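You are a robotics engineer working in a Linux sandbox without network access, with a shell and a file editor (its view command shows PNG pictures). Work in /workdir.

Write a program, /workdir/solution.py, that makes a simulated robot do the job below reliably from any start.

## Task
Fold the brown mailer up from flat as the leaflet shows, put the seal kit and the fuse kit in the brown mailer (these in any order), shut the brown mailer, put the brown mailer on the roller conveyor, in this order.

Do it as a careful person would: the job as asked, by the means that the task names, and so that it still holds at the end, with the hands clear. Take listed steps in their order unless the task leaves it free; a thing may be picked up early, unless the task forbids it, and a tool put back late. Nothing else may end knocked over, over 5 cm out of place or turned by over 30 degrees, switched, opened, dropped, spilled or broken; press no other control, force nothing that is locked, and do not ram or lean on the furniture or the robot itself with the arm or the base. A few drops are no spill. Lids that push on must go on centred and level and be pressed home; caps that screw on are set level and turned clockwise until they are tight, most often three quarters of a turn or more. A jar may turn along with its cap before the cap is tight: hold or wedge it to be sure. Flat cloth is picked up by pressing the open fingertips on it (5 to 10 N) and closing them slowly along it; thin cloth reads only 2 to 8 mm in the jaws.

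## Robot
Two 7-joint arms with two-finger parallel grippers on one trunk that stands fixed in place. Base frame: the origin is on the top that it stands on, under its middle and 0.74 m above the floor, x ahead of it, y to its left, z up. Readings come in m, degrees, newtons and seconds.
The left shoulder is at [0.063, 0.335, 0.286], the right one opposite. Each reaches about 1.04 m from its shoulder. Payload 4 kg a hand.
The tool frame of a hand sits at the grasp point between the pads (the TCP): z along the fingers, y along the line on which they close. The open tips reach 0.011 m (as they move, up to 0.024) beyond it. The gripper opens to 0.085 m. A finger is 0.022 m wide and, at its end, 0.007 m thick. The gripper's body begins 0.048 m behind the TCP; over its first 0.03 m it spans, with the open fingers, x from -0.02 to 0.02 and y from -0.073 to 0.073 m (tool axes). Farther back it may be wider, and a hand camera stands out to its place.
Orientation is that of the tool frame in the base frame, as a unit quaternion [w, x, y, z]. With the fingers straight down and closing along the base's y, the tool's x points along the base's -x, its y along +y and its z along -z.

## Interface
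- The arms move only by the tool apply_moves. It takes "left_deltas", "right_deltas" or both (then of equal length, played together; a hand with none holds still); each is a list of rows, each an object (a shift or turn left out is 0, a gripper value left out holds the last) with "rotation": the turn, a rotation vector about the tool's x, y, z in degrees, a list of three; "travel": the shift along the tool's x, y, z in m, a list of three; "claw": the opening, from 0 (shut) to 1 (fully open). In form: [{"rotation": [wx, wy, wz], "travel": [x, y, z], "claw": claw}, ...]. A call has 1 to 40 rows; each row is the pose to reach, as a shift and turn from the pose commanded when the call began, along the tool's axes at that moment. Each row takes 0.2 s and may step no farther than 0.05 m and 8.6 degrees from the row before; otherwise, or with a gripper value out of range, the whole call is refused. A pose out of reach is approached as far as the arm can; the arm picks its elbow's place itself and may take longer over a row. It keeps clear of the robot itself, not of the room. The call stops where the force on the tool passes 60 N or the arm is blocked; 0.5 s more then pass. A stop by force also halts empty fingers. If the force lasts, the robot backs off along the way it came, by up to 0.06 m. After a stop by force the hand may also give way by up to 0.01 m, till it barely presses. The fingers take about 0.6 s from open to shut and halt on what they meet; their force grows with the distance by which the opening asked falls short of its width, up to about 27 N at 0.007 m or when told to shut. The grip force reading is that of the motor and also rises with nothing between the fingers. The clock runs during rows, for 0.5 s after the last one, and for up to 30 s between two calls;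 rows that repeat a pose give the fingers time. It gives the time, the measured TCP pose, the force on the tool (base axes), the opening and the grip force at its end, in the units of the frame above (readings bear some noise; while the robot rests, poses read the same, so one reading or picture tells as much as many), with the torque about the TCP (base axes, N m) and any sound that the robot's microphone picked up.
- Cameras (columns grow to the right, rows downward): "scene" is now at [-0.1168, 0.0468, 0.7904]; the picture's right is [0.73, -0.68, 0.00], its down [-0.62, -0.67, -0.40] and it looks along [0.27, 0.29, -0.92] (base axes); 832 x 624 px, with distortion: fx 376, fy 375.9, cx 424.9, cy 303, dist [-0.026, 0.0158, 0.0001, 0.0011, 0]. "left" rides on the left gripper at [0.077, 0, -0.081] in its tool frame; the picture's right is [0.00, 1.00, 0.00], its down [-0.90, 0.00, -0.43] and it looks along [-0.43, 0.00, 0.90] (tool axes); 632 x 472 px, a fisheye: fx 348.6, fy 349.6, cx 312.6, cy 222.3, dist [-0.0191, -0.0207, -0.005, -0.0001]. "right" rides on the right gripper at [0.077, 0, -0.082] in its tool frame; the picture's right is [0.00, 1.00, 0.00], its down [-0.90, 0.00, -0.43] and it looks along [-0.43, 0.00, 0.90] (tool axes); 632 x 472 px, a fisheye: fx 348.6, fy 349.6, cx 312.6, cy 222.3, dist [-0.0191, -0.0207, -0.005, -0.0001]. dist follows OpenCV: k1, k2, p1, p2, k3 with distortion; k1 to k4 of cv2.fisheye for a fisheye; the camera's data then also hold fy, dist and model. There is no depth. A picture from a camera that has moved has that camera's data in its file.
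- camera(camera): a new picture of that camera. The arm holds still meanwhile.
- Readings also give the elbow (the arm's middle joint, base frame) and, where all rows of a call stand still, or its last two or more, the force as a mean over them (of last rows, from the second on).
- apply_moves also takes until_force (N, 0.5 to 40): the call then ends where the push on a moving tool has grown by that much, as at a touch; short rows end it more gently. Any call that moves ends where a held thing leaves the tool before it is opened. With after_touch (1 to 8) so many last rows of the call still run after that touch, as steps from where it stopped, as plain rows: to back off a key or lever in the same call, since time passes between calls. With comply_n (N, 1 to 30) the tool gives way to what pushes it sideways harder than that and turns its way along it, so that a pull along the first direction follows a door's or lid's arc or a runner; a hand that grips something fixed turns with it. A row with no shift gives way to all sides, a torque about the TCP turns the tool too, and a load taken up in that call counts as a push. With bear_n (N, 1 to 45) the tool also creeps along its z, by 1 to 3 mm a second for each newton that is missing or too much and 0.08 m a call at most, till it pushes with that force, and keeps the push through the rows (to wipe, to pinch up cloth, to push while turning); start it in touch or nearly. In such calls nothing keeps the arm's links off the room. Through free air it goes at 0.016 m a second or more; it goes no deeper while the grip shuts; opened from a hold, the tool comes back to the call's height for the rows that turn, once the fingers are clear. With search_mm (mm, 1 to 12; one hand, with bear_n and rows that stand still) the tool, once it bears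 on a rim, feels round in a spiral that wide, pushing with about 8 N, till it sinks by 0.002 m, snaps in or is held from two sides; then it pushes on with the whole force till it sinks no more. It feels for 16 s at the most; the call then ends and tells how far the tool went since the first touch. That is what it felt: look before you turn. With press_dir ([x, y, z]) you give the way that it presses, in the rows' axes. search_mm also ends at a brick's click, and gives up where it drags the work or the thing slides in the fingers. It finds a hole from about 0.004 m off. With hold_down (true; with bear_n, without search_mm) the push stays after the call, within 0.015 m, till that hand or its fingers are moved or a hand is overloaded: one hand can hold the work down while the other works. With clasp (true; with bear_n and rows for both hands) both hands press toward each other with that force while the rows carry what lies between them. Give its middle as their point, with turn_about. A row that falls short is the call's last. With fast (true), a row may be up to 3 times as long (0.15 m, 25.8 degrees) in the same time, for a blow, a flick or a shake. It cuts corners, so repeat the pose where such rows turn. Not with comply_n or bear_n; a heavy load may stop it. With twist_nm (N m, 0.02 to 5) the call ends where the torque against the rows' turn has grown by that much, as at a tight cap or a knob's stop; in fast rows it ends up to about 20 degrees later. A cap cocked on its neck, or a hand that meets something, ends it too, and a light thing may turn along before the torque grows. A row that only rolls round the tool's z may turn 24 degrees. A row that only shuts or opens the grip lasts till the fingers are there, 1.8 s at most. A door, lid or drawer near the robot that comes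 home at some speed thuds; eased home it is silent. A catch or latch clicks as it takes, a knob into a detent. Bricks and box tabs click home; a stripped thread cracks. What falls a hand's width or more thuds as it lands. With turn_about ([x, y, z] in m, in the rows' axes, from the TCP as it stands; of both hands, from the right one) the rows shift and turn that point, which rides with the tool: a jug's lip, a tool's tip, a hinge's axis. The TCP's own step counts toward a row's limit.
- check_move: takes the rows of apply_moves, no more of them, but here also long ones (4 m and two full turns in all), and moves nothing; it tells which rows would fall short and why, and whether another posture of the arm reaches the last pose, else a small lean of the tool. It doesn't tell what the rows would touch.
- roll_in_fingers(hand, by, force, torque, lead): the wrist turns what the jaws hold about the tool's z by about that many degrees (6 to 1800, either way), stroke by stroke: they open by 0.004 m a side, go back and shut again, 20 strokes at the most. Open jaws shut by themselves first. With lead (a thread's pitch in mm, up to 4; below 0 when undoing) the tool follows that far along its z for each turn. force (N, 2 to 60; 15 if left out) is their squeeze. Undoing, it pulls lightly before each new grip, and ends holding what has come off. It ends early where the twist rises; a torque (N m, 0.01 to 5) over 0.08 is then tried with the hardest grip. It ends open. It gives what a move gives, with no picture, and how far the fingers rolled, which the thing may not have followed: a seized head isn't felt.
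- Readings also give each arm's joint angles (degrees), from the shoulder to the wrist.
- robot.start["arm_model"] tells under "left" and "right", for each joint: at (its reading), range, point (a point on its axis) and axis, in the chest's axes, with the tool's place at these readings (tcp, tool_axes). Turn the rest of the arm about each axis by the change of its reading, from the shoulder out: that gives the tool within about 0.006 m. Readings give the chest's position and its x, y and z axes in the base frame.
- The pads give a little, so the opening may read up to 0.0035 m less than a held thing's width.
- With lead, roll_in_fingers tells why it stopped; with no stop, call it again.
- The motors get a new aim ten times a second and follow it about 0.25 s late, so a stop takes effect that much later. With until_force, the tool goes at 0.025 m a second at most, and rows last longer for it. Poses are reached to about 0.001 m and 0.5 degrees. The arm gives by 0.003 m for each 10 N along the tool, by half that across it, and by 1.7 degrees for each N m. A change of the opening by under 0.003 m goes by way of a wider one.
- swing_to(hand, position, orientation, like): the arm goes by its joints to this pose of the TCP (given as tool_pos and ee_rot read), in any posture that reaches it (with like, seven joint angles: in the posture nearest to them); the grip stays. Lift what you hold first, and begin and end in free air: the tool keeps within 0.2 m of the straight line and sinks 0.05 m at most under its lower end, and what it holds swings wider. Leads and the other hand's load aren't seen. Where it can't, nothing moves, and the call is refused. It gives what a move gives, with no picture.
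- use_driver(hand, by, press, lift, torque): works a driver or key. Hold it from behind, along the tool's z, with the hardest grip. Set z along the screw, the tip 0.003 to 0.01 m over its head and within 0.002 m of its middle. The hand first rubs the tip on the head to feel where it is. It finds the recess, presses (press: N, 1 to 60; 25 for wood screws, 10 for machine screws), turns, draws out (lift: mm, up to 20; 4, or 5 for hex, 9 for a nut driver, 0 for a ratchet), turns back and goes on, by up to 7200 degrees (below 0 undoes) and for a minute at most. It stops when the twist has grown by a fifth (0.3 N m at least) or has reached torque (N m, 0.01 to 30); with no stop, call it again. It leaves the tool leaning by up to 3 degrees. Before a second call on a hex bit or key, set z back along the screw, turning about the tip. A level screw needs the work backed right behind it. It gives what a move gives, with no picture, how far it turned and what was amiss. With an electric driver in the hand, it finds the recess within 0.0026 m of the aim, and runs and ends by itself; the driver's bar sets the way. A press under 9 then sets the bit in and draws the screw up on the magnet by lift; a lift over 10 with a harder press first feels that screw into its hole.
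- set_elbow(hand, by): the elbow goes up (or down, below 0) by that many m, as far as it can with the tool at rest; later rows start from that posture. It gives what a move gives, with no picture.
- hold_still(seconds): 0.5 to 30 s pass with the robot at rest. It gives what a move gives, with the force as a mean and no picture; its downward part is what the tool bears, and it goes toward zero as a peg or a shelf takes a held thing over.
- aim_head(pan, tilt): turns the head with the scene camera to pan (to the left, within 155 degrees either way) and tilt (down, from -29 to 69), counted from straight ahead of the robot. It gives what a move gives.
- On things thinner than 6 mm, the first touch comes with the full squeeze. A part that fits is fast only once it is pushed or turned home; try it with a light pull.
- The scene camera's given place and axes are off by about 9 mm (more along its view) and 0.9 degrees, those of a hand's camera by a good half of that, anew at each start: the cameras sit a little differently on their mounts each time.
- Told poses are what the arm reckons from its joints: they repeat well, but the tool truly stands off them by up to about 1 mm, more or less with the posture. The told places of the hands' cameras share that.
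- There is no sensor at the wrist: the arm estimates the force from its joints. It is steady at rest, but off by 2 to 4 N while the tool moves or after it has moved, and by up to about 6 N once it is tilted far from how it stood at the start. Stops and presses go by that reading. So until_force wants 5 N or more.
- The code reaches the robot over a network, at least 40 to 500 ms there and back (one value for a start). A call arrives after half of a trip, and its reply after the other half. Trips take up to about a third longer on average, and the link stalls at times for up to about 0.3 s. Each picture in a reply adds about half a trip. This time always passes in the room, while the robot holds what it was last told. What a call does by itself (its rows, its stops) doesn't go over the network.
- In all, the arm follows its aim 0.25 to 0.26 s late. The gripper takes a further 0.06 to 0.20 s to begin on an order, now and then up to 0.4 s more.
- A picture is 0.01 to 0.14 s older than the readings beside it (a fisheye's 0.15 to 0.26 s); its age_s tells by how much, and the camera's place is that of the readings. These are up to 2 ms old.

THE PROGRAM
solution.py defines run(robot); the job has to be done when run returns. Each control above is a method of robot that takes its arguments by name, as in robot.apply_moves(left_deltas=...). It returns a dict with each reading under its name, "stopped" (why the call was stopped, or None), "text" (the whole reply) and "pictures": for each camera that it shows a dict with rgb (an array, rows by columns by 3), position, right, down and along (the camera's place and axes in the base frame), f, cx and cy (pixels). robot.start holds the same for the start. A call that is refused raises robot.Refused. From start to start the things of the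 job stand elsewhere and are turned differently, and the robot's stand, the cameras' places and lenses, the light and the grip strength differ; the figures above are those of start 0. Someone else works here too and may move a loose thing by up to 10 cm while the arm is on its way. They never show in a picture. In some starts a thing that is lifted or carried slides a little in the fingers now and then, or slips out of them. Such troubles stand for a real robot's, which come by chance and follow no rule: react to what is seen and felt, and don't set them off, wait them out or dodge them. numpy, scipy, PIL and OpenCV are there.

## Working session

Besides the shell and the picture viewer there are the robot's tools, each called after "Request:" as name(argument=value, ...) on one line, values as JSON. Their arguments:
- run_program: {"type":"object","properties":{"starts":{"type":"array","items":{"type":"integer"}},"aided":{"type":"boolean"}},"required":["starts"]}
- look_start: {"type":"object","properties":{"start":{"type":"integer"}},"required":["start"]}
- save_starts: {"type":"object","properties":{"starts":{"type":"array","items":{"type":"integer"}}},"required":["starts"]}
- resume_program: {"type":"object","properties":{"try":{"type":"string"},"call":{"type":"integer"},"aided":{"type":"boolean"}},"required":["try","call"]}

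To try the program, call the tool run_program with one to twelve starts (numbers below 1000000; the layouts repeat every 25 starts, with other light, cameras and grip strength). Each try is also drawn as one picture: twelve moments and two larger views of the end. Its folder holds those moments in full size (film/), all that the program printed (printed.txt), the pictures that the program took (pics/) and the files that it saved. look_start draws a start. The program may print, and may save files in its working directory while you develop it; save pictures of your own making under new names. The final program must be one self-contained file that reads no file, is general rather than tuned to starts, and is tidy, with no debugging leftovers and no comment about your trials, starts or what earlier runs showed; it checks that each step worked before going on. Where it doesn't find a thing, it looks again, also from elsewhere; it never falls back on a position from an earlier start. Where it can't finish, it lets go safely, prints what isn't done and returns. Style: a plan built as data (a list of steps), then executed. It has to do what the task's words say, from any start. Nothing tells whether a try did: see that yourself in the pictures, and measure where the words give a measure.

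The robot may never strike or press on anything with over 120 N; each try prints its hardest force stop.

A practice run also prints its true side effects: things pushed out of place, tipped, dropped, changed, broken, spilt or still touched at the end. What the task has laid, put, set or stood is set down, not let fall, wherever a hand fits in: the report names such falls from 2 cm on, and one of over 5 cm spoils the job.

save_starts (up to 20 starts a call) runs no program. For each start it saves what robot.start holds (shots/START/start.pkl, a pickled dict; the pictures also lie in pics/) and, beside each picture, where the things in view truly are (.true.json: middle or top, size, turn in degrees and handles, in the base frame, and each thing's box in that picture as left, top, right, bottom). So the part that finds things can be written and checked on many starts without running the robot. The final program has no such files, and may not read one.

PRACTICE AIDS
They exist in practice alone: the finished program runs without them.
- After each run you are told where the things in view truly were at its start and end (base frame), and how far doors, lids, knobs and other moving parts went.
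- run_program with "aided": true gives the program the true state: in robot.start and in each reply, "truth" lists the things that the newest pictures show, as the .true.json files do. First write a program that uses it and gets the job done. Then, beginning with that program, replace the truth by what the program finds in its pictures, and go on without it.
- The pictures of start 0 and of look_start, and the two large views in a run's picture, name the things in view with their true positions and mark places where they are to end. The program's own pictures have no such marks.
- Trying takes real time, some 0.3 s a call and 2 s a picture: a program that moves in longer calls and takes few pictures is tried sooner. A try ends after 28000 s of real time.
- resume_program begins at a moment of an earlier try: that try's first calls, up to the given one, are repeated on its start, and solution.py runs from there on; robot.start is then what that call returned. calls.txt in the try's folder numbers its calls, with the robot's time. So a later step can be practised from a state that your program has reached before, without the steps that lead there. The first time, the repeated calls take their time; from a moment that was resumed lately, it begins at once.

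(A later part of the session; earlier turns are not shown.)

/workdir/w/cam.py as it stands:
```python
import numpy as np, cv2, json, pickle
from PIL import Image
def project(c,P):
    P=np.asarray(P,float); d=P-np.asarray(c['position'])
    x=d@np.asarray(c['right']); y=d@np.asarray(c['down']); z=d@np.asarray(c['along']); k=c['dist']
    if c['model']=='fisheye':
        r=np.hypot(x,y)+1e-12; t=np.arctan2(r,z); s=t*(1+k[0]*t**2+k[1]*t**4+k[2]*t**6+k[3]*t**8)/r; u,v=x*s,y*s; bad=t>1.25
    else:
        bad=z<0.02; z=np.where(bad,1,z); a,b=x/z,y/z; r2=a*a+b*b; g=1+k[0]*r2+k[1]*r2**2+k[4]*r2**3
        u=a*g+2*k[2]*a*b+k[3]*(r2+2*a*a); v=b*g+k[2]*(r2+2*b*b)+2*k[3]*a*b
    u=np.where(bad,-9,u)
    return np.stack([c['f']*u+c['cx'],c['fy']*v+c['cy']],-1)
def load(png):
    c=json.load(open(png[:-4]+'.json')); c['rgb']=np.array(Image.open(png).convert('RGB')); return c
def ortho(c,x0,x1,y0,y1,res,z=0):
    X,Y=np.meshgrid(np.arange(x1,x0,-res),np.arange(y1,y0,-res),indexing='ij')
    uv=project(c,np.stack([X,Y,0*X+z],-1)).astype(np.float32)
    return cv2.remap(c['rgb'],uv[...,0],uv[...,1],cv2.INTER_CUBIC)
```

Request:
resume_program(try="027_start22", call=111, aided=true)

```text
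start 22: the program ran to its end; ended at 299 s after 34 calls; force stops 0; side effects: mailer is still touched; picture: runs/028_start22/film.png
truly, at the start (base frame, m): brown mailer middle [0.217, 0.152, 0.002], turned 112.0 degrees; seal kit middle [0.292, -0.174, 0.009], turned -92.0 degrees; brown mailer inside top [0.214, 0.15, 0.003], turned 112.0 degrees; fuse kit middle [0.153, -0.103, 0.009], turned -75.0 degrees; roller conveyor top [0.135, 0.575, 0.05], turned 90.0 degrees; brown mailer left front ear middle [0.334, 0.081, 0.002], turned to -0.0 degrees (shut 90.0, open 0.0); brown mailer left wall top middle [0.273, 0.012, 0.002], turned to 0.0 degrees (shut 90.0, open 0.0); brown mailer left inner wall middle [0.285, -0.018, 0.002], turned to 0.0 degrees (shut 90.0, open 0.0); brown mailer left outer wall middle [0.261, 0.042, 0.002], turned to -0.0 degrees (shut 90.0, open 0.0); brown mailer front wall middle [0.295, 0.183, 0.002], turned to 0.0 degrees (shut 90.0, open 0.0); first dispatch roller middle [0.337, 0.575, 0.038], turned to 0.0 degrees (shut 0.0, open 360.0); second dispatch roller middle [0.306, 0.575, 0.038], turned to 0.0 degrees (shut 0.0, open 360.0); third dispatch roller middle [0.275, 0.575, 0.038], turned to 0.0 degrees (shut 0.0, open 360.0); brown mailer left back ear middle [0.181, 0.02, 0.002], turned to 0.0 degrees (shut 90.0, open 0.0); fourth dispatch roller middle [0.244, 0.575, 0.038], turned to 0.0 degrees (shut 0.0, open 360.0); fifth dispatch roller middle [0.213, 0.575, 0.038], turned to 0.0 degrees (shut 0.0, open 360.0)
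truly, at the end (base frame, m): brown mailer middle [0.262, 0.078, 0.002], turned -45.0 degrees; seal kit middle [0.292, -0.174, 0.009], turned -92.0 degrees; brown mailer inside top [0.265, 0.081, 0.003], turned -45.0 degrees; fuse kit middle [0.134, -0.109, 0.009], turned -49.0 degrees; roller conveyor top [0.135, 0.575, 0.05], turned 90.0 degrees; brown mailer front wall middle [0.225, 0.04, 0.031], turned to 91.3 degrees (shut 90.0, open 0.0); brown mailer back wall middle [0.301, 0.118, 0.031], turned to 86.4 degrees (shut 90.0, open 0.0); brown mailer left outer wall middle [0.178, 0.161, 0.002], turned to 0.1 degrees (shut 90.0, open 0.0); brown mailer left front ear middle [0.142, 0.107, 0.03], turned to -27.3 degrees (shut 90.0, open 0.0); brown mailer left back ear middle [0.239, 0.201, 0.029], turned to -40.6 degrees (shut 90.0, open 0.0); brown mailer left wall top middle [0.155, 0.184, 0.002], turned to -0.0 degrees (shut 90.0, open 0.0); brown mailer right wall top middle [0.323, 0.018, 0.061], turned to 88.8 degrees (shut 90.0, open 0.0); brown mailer right inner wall middle [0.32, 0.021, 0.032], turned to 90.5 degrees (shut 90.0, open 0.0); brown mailer lid middle [0.328, 0.145, 0.098], turned to -40.6 degrees (shut 90.0, open 0.0); brown mailer right outer wall middle [0.325, 0.016, 0.031], turned to 89.5 degrees (shut 90.0, open 0.0); brown mailer right back ear middle [0.345, 0.041, 0.031], turned to 89.4 degrees (shut 90.0, open 0.0)
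truly, parts that move: brown mailer left front ear turns from 90 (shut) to 0 (open) degrees: -0 at the start, -27.3 to -0 on the way, -27.3 at the end; brown mailer left wall top turns from 90 (shut) to 0 (open) degrees: 0 at the start, 0 to 0 on the way, -0 at the end; brown mailer left inner wall turns from 90 (shut) to 0 (open) degrees: 0 at the start, 0 to 0 on the way, 0 at the end; brown mailer left outer wall turns from 90 (shut) to 0 (open) degrees: -0 at the start, -0 to 0.1 on the way, 0.1 at the end; brown mailer front wall turns from 90 (shut) to 0 (open) degrees: 0 at the start, 0 to 91.3 on the way, 91.3 at the end; first dispatch roller turns from 0 (shut) to 360 (open) degrees: 0 at the start, 0 to 0 on the way, 0 at the end; second dispatch roller turns from 0 (shut) to 360 (open) degrees: 0 at the start, 0 to 0 on the way, 0 at the end; third dispatch roller turns from 0 (shut) to 360 (open) degrees: 0 at the start, 0 to 0 on the way, 0 at the end
0.0  heard: click, click
   T [0.261, 0.078, 0.002] -45.0 0 B=86.4 F=86.1 LBe=-40.6 LFe=-27.3 RBe=89.4 RFe=89.4 Ri=98.5 Ro=89.6 Rt=80.7
top0.055 t=273 | r p=[0.3151 0.0242 0.0839] e=[-1.1  1.4  4.7] F=[-3.1  1.3 12.4] w=0.0 
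   T [0.261, 0.078, 0.002] -45.0 0 B=86.4 F=86.1 LBe=-40.6 LFe=-27.3 RBe=89.5 RFe=89.5 Ri=98.5 Ro=89.6 Rt=81.8
top0.051 t=274 | r p=[0.3144 0.026  0.0802] e=[-1.8  3.2  5. ] F=[-5.   2.5 11.3] w=0.0 
   T [0.261, 0.078, 0.002] -45.0 0 B=86.4 F=86.1 LBe=-40.6 LFe=-27.3 RBe=89.4 RFe=89.4 Ri=88.5 Ro=89.4 Rt=90.8
   T [0.261, 0.078, 0.002] -45.0 0 B=86.4 F=86.1 LBe=-40.6 LFe=-27.3 RBe=89.4 RFe=89.4 Ri=88.5 Ro=89.5 Rt=90.8
slide0.03 t=278 | r p=[0.3208 0.0172 0.0534] e=[-0.1 -0.9 -1.1] F=[ 0.8 -0.9  0.3] w=0.0097 
   T [0.262, 0.078, 0.002] -45.0 0 B=86.4 F=86.1 LBe=-40.6 LFe=-27.3 RBe=89.4 RFe=89.4 Ri=89.6 Ro=89.5 Rt=90.8
slide0.024 t=280 | r p=[0.321  0.0183 0.051 ] e=[0.1 0.2 2.5] F=[ 0.3 -1.5  5.2] w=0.0097 
   T [0.262, 0.078, 0.002] -45.0 0 B=86.4 F=86.1 LBe=-40.6 LFe=-27.3 RBe=89.7 RFe=89.7 Ri=89.8 Ro=90.2 Rt=90.7
slide0.018 t=282 | r p=[0.3218 0.0191 0.0456] e=[0.9 1.  3.1] F=[ 1.2 -1.5  5.9] w=0.0097 
   T [0.262, 0.078, 0.002] -45.0 0 B=86.4 F=86.1 LBe=-40.6 LFe=-27.3 RBe=89.7 RFe=89.7 Ri=90 Ro=90.2 Rt=90.4
slide0.012 t=284 | r p=[0.3224 0.0193 0.0394] e=[1.5 1.2 2.9] F=[ 3.  -0.2  6.9] w=0.0094 
   T [0.261, 0.078, 0.002] -45.0 0 B=86.4 F=86.1 LBe=-40.6 LFe=-27.3 RBe=89.5 RFe=89.5 Ri=90.4 Ro=89.6 Rt=90.1
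   T [0.261, 0.078, 0.002] -45.0 0 B=86.4 F=86.1 LBe=-40.6 LFe=-27.3 RBe=89.4 RFe=89.4 Ri=90.4 Ro=89.5 Rt=88.9
push-0.064 t=293 | r p=[ 0.2512 -0.0156  0.0675] e=[-1.1 -0.1 -0.3] F=[-2.9  0.6 -0.6] w=0.0 
   T [0.262, 0.078, 0.002] -45.0 0 B=86.4 F=87.9 LBe=-40.6 LFe=-27.3 RBe=89.4 RFe=89.4 Ri=90.4 Ro=89.5 Rt=88.9
push-0.061 t=294 | r p=[ 0.2538 -0.0135  0.0675] e=[-0.6 -0.1 -0.3] F=[-2.2 -0.7  0.1] w=0.0 
   T [0.262, 0.078, 0.002] -45.0 0 B=86.4 F=91.3 LBe=-40.6 LFe=-27.3 lid=-40.6 RBe=89.4 Ri=90.5 Ro=89.5 Rt=88.8
push-0.058 t=296 | r p=[ 0.254  -0.0134  0.0676] e=[-2.6 -2.1 -0.2] F=[-5.5 -2.9  2.5] w=0.0 
   T [0.262, 0.078, 0.002] -45.0 0 B=86.4 F=91.3 LBe=-40.6 LFe=-27.3 RBe=89.4 RFe=89.5 Ri=90.5 Ro=89.5 Rt=88.8
push-0.055 t=297 | r p=[ 0.2549 -0.0131  0.0676] e=[-3.8 -3.9 -0.2] F=[-7.4 -6.8  5.1] w=0.0 
   T [0.262, 0.078, 0.002] -45.0 0 B=86.4 F=91.3 LBe=-40.6 LFe=-27.3 lid=-40.6 RBe=89.4 Ri=90.5 Ro=89.5 Rt=88.8
   T [0.262, 0.078, 0.002] -45.0 0 B=86.4 F=91.3 LBe=-40.6 LFe=-27.3 lid=-40.6 RBe=89.4 Ri=90.5 Ro=89.5 Rt=88.8
```

```bash
cd /workdir; head -8 runs/028_start22/printed.txt | cut -c1-220
```

```text
top0.063 t=270 | r p=[0.3159 0.0229 0.0872] e=[-0.3  0.1 -0. ] F=[ 0.3  0.5 -1. ] w=0.0 
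   T [0.261, 0.078, 0.002] -45.0 0 B=86.4 F=86.1 LBe=-40.6 LFe=-27.3 RBe=89.5 RFe=89.5 Ri=101 Ro=89.6 Rt=78.2
  ODD 271 heard click, click
  SND 271 heard: click, click
top0.059 t=271 | r p=[0.3154 0.0233 0.0851] e=[-0.8  0.5  1.9] F=[-2.2 -1.4  4.8] w=0.0  heard: click, click
   T [0.261, 0.078, 0.002] -45.0 0 B=86.4 F=86.1 LBe=-40.6 LFe=-27.3 RBe=89.4 RFe=89.4 Ri=98.5 Ro=89.6 Rt=80.7
top0.055 t=273 | r p=[0.3151 0.0242 0.0839] e=[-1.1  1.4  4.7] F=[-3.1  1.3 12.4] w=0.0 
   T [0.261, 0.078, 0.002] -45.0 0 B=86.4 F=86.1 LBe=-40.6 LFe=-27.3 RBe=89.5 RFe=89.5 Ri=98.5 Ro=89.6 Rt=81.8
```

```bash
cd /workdir; cat w/o.py w/geo.py; ls runs; ls runs/001*/pics | head -30 | tr '\n' ' '; ls shots/22 shots/22/pics; cat shots/22/pics/000_scene.json; python3 -c "
import json
for x in json.load(open('shots/22/pics/000_scene.true.json'))[:6]: print(x)"
```

```text
import sys; sys.path.insert(0,'w')
from cam import *
ims=[]
for i in [0,2,5,12,14,15,19,20,21]:
    c=pickle.load(open(f'shots/{i}/start.pkl','rb'))['pictures']['scene']
    im=ortho(c,-0.5,0.7,-0.9,0.9,0.003).copy()
    for x in np.arange(-.4,.7,.1):
        for y in np.arange(-.8,.9,.1): cv2.circle(im,(int((0.9-y)/.003),int((0.7-x)/.003)),1,(255,255,0) if abs(x)>.01 and abs(y)>.01 else (255,0,0),-1)
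    cv2.putText(im,str(i),(5,25),0,0.8,(255,0,0),2); ims.append(im)
Image.fromarray(np.vstack([np.hstack(ims[k:k+3]) for k in (0,3,6)])).save('w/a.png')
import json,numpy as np,collections
acc=collections.defaultdict(list)
for i in range(25):
  for c in ['scene','left','right']:
    t=json.load(open(f'shots/{i}/pics/000_{c}.true.json'))['things']
    d={x['name']:x for x in t}
    if 'brown mailer' not in d: continue
    m=d['brown mailer']; a=np.radians(m['yaw'])
    for n in ('brown mailer front wall',):
        if n in d:
            ax=d[n]['axis']; 
    R=np.array([[np.cos(a),-np.sin(a),0],[np.sin(a),np.cos(a),0],[0,0,1]]); c0=np.array(m['centre']); c0[2]=0
    for n,x in d.items():
        if 'mailer' in n and 'pivot' in x:
            acc[n].append(np.r_[R.T@(x['centre']-c0),R.T@(x['pivot']-c0),R.T@np.array(x['axis']),R.T@(x['handles'][0]-c0) if 'handles' in x else [0,0,0],x['shut_open']])
        elif n=='brown mailer inside': acc[n].append(np.r_[R.T@(x['top']-c0),x['size']])
        elif 'mailer' not in n and 'kit' not in n and 'roller' not in n: print(i,x)
np.set_printoptions(suppress=True,precision=4,linewidth=200)
for n,v in sorted(acc.items()): print(f'{n:34s}',len(v),np.mean(v,0))
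003_start2
004_start2
005_start6
006_start14
007_start8
008_start22
009_start22
010_start22
011_start22
012_start22
013_start22
014_start22
015_start22
016_start22
017_start22
018_start22
019_start22
020_start22
021_start22
022_start22
023_start22
024_start22
025_start22
026_start22
027_start22
028_start22
shots/22:
pics
start.pkl

shots/22/pics:
000_left.json
000_left.png
000_left.true.json
000_right.json
000_right.png
000_right.true.json
000_scene.json
000_scene.png
000_scene.true.json
{"position": [-0.1049, 0.041, 0.7943], "right": [0.5973, -0.802, 0.0], "down": [-0.7159, -0.5332, -0.4507], "along": [0.3615, 0.2692, -0.8927], "f": 433.0, "cx": 424.9, "cy": 303.0, "fy": 432.9, "dist": [-0.026, 0.0158, 0.0001, 0.0011, 0], "model": "radial", "age_s": 0.044}ls: cannot access 'runs/001*/pics': No such file or directory
Traceback (most recent call last):
  File "<string>", line 3, in <module>
    for x in json.load(open('shots/22/pics/000_scene.true.json'))[:6]: print(x)
             ~~~~~~~~~~~~~~~~~~~~~~~~~~~~~~~~~~~~~~~~~~~~~~~~~~~~^^^^
KeyError: slice(None, 6, None)
```

```bash
cd /workdir; python3 w/geo.py | cut -c1-190; ls runs/005*/pics runs/006*/pics runs/007*/pics runs/008*/pics | grep png | tr '\n' ' '
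cat > w/outline.py <<'E'
import sys; sys.path.insert(0,'w')
from cam import *
import glob
def flat(c,cen,yaw,res=0.0004,z=0.003):
    X,Y=np.meshgrid(np.arange(-0.24,0.24,res),np.arange(0.29,-0.13,-res)); a=np.radians(yaw)
    P=np.stack([cen[0]+X*np.cos(a)-Y*np.sin(a),cen[1]+X*np.sin(a)+Y*np.cos(a),0*X+z],-1)
    uv=project(c,P).astype(np.float32); return cv2.remap(c['rgb'],uv[...,0],uv[...,1],cv2.INTER_CUBIC)
if __name__=='__main__':
    best=[]
    for i in range(25):
        for cam in ('left','right'):
            t={x['name']:x for x in json.load(open(f'shots/{i}/pics/000_{cam}.true.json'))['things']}
            if 'brown mailer' in t: best.append((sum('mailer' in n for n in t),i,cam))
    print(sorted(best)[::-1][:6])
E
python3 w/outline.py
```

```text
2 {'name': 'leaflet', 'centre': [0.442, -0.133, 0.133], 'size': [0.42, 0.193, 0.265], 'yaw': -93.0, 'tilt': 0, 'foot_top_z': [0.0, 0.265], 'box': [186, 102, 428, 306]}
2 {'name': 'leaflet', 'centre': [0.442, -0.133, 0.133], 'size': [0.42, 0.193, 0.265], 'yaw': -93.0, 'tilt': 0, 'foot_top_z': [0.0, 0.265], 'box': [-23, 64, 552, 327]}
2 {'name': 'leaflet', 'centre': [0.442, -0.133, 0.133], 'size': [0.42, 0.193, 0.265], 'yaw': -93.0, 'tilt': 0, 'foot_top_z': [0.0, 0.265], 'box': [411, 87, 675, 395]}
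3 {'name': 'leaflet', 'centre': [0.468, -0.208, 0.133], 'size': [0.42, 0.193, 0.265], 'yaw': -98.0, 'tilt': 0, 'foot_top_z': [0.0, 0.265], 'box': [122, 36, 405, 287]}
3 {'name': 'leaflet', 'centre': [0.468, -0.208, 0.133], 'size': [0.42, 0.193, 0.265], 'yaw': -98.0, 'tilt': 0, 'foot_top_z': [0.0, 0.265], 'box': [-55, -31, 328, 252]}
3 {'name': 'leaflet', 'centre': [0.468, -0.208, 0.133], 'size': [0.42, 0.193, 0.265], 'yaw': -98.0, 'tilt': 0, 'foot_top_z': [0.0, 0.265], 'box': [412, 83, 675, 427]}
19 {'name': 'leaflet', 'centre': [0.475, -0.188, 0.133], 'size': [0.42, 0.193, 0.265], 'yaw': -95.0, 'tilt': 0, 'foot_top_z': [0.0, 0.265], 'box': [229, 16, 466, 254]}
19 {'name': 'leaflet', 'centre': [0.475, -0.188, 0.133], 'size': [0.42, 0.193, 0.265], 'yaw': -95.0, 'tilt': 0, 'foot_top_z': [0.0, 0.265], 'box': [-53, 130, 371, 497]}
19 {'name': 'leaflet', 'centre': [0.475, -0.188, 0.133], 'size': [0.42, 0.193, 0.265], 'yaw': -95.0, 'tilt': 0, 'foot_top_z': [0.0, 0.265], 'box': [405, 107, 677, 397]}
brown mailer back wall             6 [ 0.0001  0.0836  0.002  -0.0001  0.0538  0.002   1.001  -0.0019  0.      0.      0.      0.     90.      0.    ]
brown mailer front wall            54 [-0.0004 -0.0832  0.002  -0.0004 -0.054   0.002  -1.0015  0.003   0.      0.      0.      0.     90.      0.    ]
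brown mailer inside                75 [-0.     0.004  0.003  0.132  0.081]
brown mailer left back ear         36 [-0.1086  0.0823  0.002  -0.0848  0.0846  0.002   0.002   1.0008  0.     -0.127   0.0784  0.002  90.      0.    ]
brown mailer left front ear        66 [-0.109  -0.0819  0.002  -0.0852 -0.084   0.002   0.002   1.0013  0.     -0.1271 -0.0781  0.002  90.      0.    ]
brown mailer left inner wall       57 [-0.1832  0.0004  0.002  -0.154   0.0003  0.002   0.0012  1.0012  0.     -0.2045  0.0003  0.002  90.      0.    ]
brown mailer left lid wing         12 [-0.0985  0.1658  0.002  -0.0772  0.1637  0.002  -0.0011  0.9992  0.     -0.119   0.1768  0.002  90.      0.    ]
brown mailer left outer wall       66 [-0.118   0.0003  0.002  -0.0884  0.0003  0.002   0.002   1.0013  0.      0.      0.      0.     90.      0.    ]
brown mailer left wall top         66 [-0.151   0.0004  0.002  -0.1475  0.0003  0.002   0.002   1.0013  0.      0.      0.      0.     90.      0.    ]
brown mailer lid                   3 [-0.0015  0.1653  0.002  -0.0016  0.1124  0.002   1.0002  0.0093  0.      0.      0.      0.     90.      0.    ]
brown mailer right front ear       33 [ 0.1083 -0.0824  0.002   0.0844 -0.0846  0.002  -0.0021 -1.0011  0.      0.1265 -0.0786  0.002  90.      0.    ]
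brown mailer right inner wall      21 [ 0.1831 -0.0006  0.002   0.154  -0.0004  0.002  -0.0027 -1.0024  0.      0.2045 -0.0007  0.002  90.      0.    ]
brown mailer right lid wing        3 [ 0.0976  0.1664  0.002   0.0756  0.1636  0.002   0.0093 -1.0002  0.      0.1169  0.1769  0.002  90.      0.    ]
brown mailer right outer wall      9 [ 0.1178 -0.0008  0.002   0.0881 -0.0007  0.002  -0.0044 -1.0021  0.      0.      0.      0.     90.      0.    ]
brown mailer right wall top        9 [ 0.151  -0.0005  0.002   0.1471 -0.0005  0.002  -0.003  -1.0023  0.      0.      0.      0.     90.      0.    ]
brown mailer tuck flap             6 [-0.0006  0.2432  0.002  -0.0005  0.2172  0.002   0.9992  0.0049  0.     -0.0011  0.2615  0.002  90.      0.    ]
000_left.png 000_right.png 000_scene.png 001_scene.png 003_left.png 010_scene.png 012_scene.png 013_left.png 000_left.png 000_right.png 000_scene.png 001_scene.png 011_right.png 025_right.png 027_right.png 029_right.png 031_right.png 034_right.png 036_right.png 039_right.png 040_scene.png 000_left.png 000_right.png 000_scene.png 001_scene.png 008_right.png 012_right.png 015_right.png 019_right.png 022_right.png 032_right.png 036_right.png 038_right.png 000_left.png 000_right.png 000_scene.png 001_scene.png 016_left.png 018_left.png 021_left.png 023_left.png 025_left.png 027_left.png 030_left.png 032_left.png 034_left.png 037_left.png 039_left.png [(11, 6, 'right'), (11, 6, 'left'), (11, 5, 'right'), (11, 5, 'left'), (10, 23, 'right'), (10, 23, 'left')]
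```

```bash
cd /workdir; cat > w/t2.py <<'E'
import sys; sys.path.insert(0,'w')
from outline import *
ims=[]
for i,cam in ((2,'left'),(19,'right'),(3,'scene'),(6,'left')):
    t={x['name']:x for c in ('scene','left','right') for x in json.load(open(f'shots/{i}/pics/000_{c}.true.json'))['things']}
    m=t['brown mailer']; im=flat(load(f'shots/{i}/pics/000_{cam}.png'),m['centre'],m['yaw'],0.0006).copy()
    for x in np.arange(-.22,.23,.02):
        for y in np.arange(-.12,.29,.02): cv2.circle(im,(int(round((x+.24)/.0006)),int(round((.29-y)/.0006))),1,(255,0,0) if round(x*100)%10==0 and round(y*100)%10==0 else (0,255,255),-1)
    ims.append(im[:700,:800])
Image.fromarray(np.vstack([np.hstack(ims[:2]),np.hstack(ims[2:])])).save('w/a.png')
E
python3 w/t2.py
```

```text
(no output)
```

View /workdir/w/a.png

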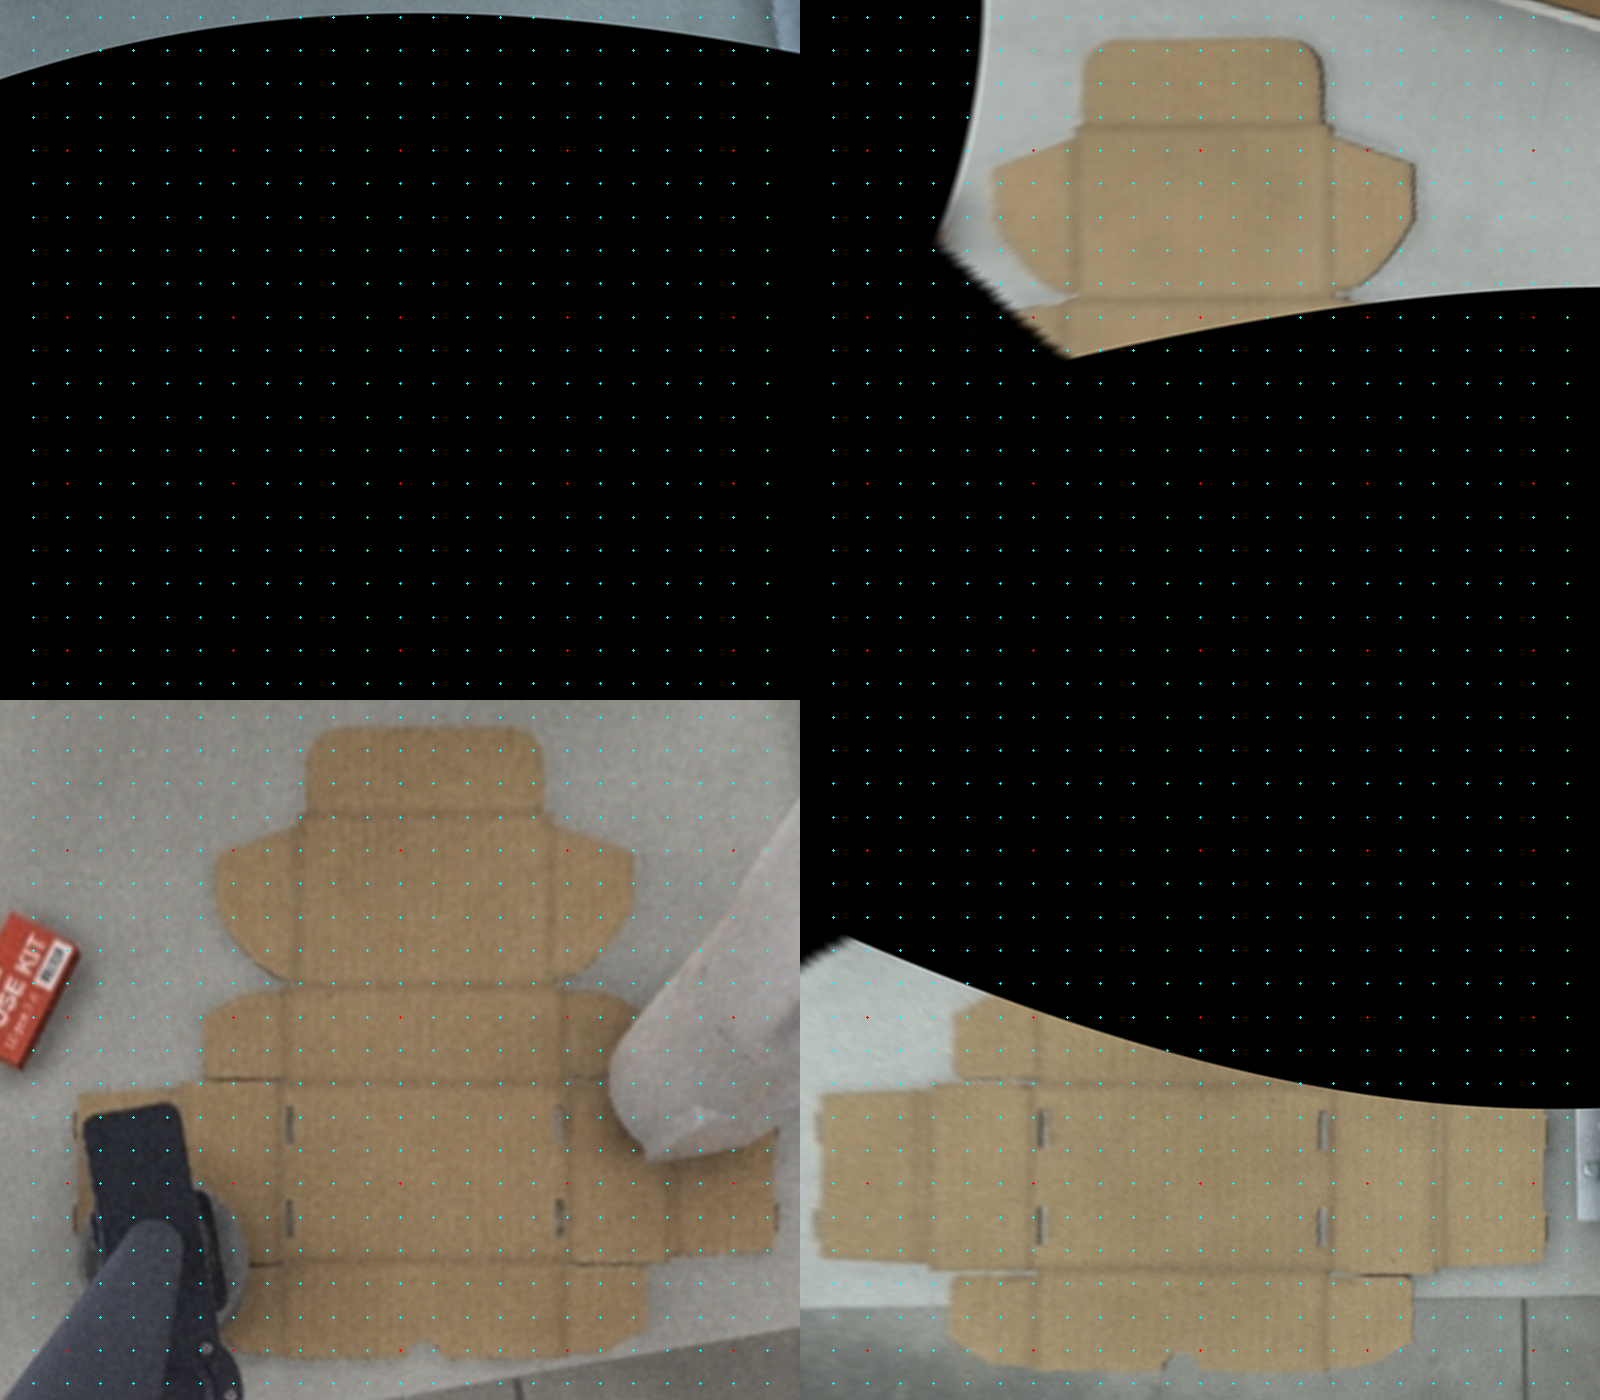

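```bash
cd /workdir
python3 - <<'E'
import pickle
d=pickle.load(open('/workdir/shots/22/start.pkl','rb'))
print([ (j['range']) for j in d['arm_model']['left']['joints']] if 'joints' in d['arm_model']['left'] else d['arm_model']['left'])
E
cat > w/t2.py <<'E'
import sys; sys.path.insert(0,'w')
from cam import *
ims=[]
for i in [20,6,12,2,3,19]:
    c=pickle.load(open(f'shots/{i}/start.pkl','rb'))['pictures']['scene']
    im=ortho(c,-0.3,0.7,-0.8,0.8,0.003).copy()
    for x in np.arange(-.2,.7,.1):
        for y in np.arange(-.7,.8,.1): cv2.circle(im,(int((0.8-y)/.003),int((0.7-x)/.003)),1,(255,255,0) if abs(x)>.01 and abs(y)>.01 else (255,0,0),-1)
    cv2.putText(im,str(i),(5,25),0,0.8,(255,0,0),2); ims.append(im)
Image.fromarray(np.vstack([np.hstack(ims[k:k+3]) for k in (0,3)])).save('w/a.png')
E
python3 w/t2.py
```

```text
{'at': [-12.22, 11.61, 27.59, 88.25, -5.42, 81.45, -139.85], 'range': [[-175.0, 175.0], [-126.0, 126.0], [-175.0, 175.0], [2.0, 145.0], [-175.0, 175.0], [-117.0, 117.0], [-175.0, 175.0]], 'point': [[0.06, 0.33, -0.1283], [0.0589, 0.3353, 0.0], [0.0989, 0.3504, 0.2061], [0.1443, 0.3545, 0.4116], [0.3059, 0.4825, 0.3801], [0.3861, 0.5499, 0.3643], [0.3863, 0.5497, 0.1969]], 'axis': [[0.0, 0.0, -1.0], [-0.2117, 0.9773, 0.0], [0.1967, 0.0426, 0.9795], [-0.631, 0.7701, 0.0932], [0.7561, 0.6375, -0.1484], [-0.6446, 0.7645, -0.0002], [0.0004, 0.0, -1.0]], 'slides': [False, False, False, False, False, False, False], 'tcp': [0.3863, 0.5497, 0.0548], 'tool_axes': [[-1.0, 0.0002, -0.0004], [0.0001, 1.0, 0.0], [0.0004, 0.0, -1.0]]}
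```

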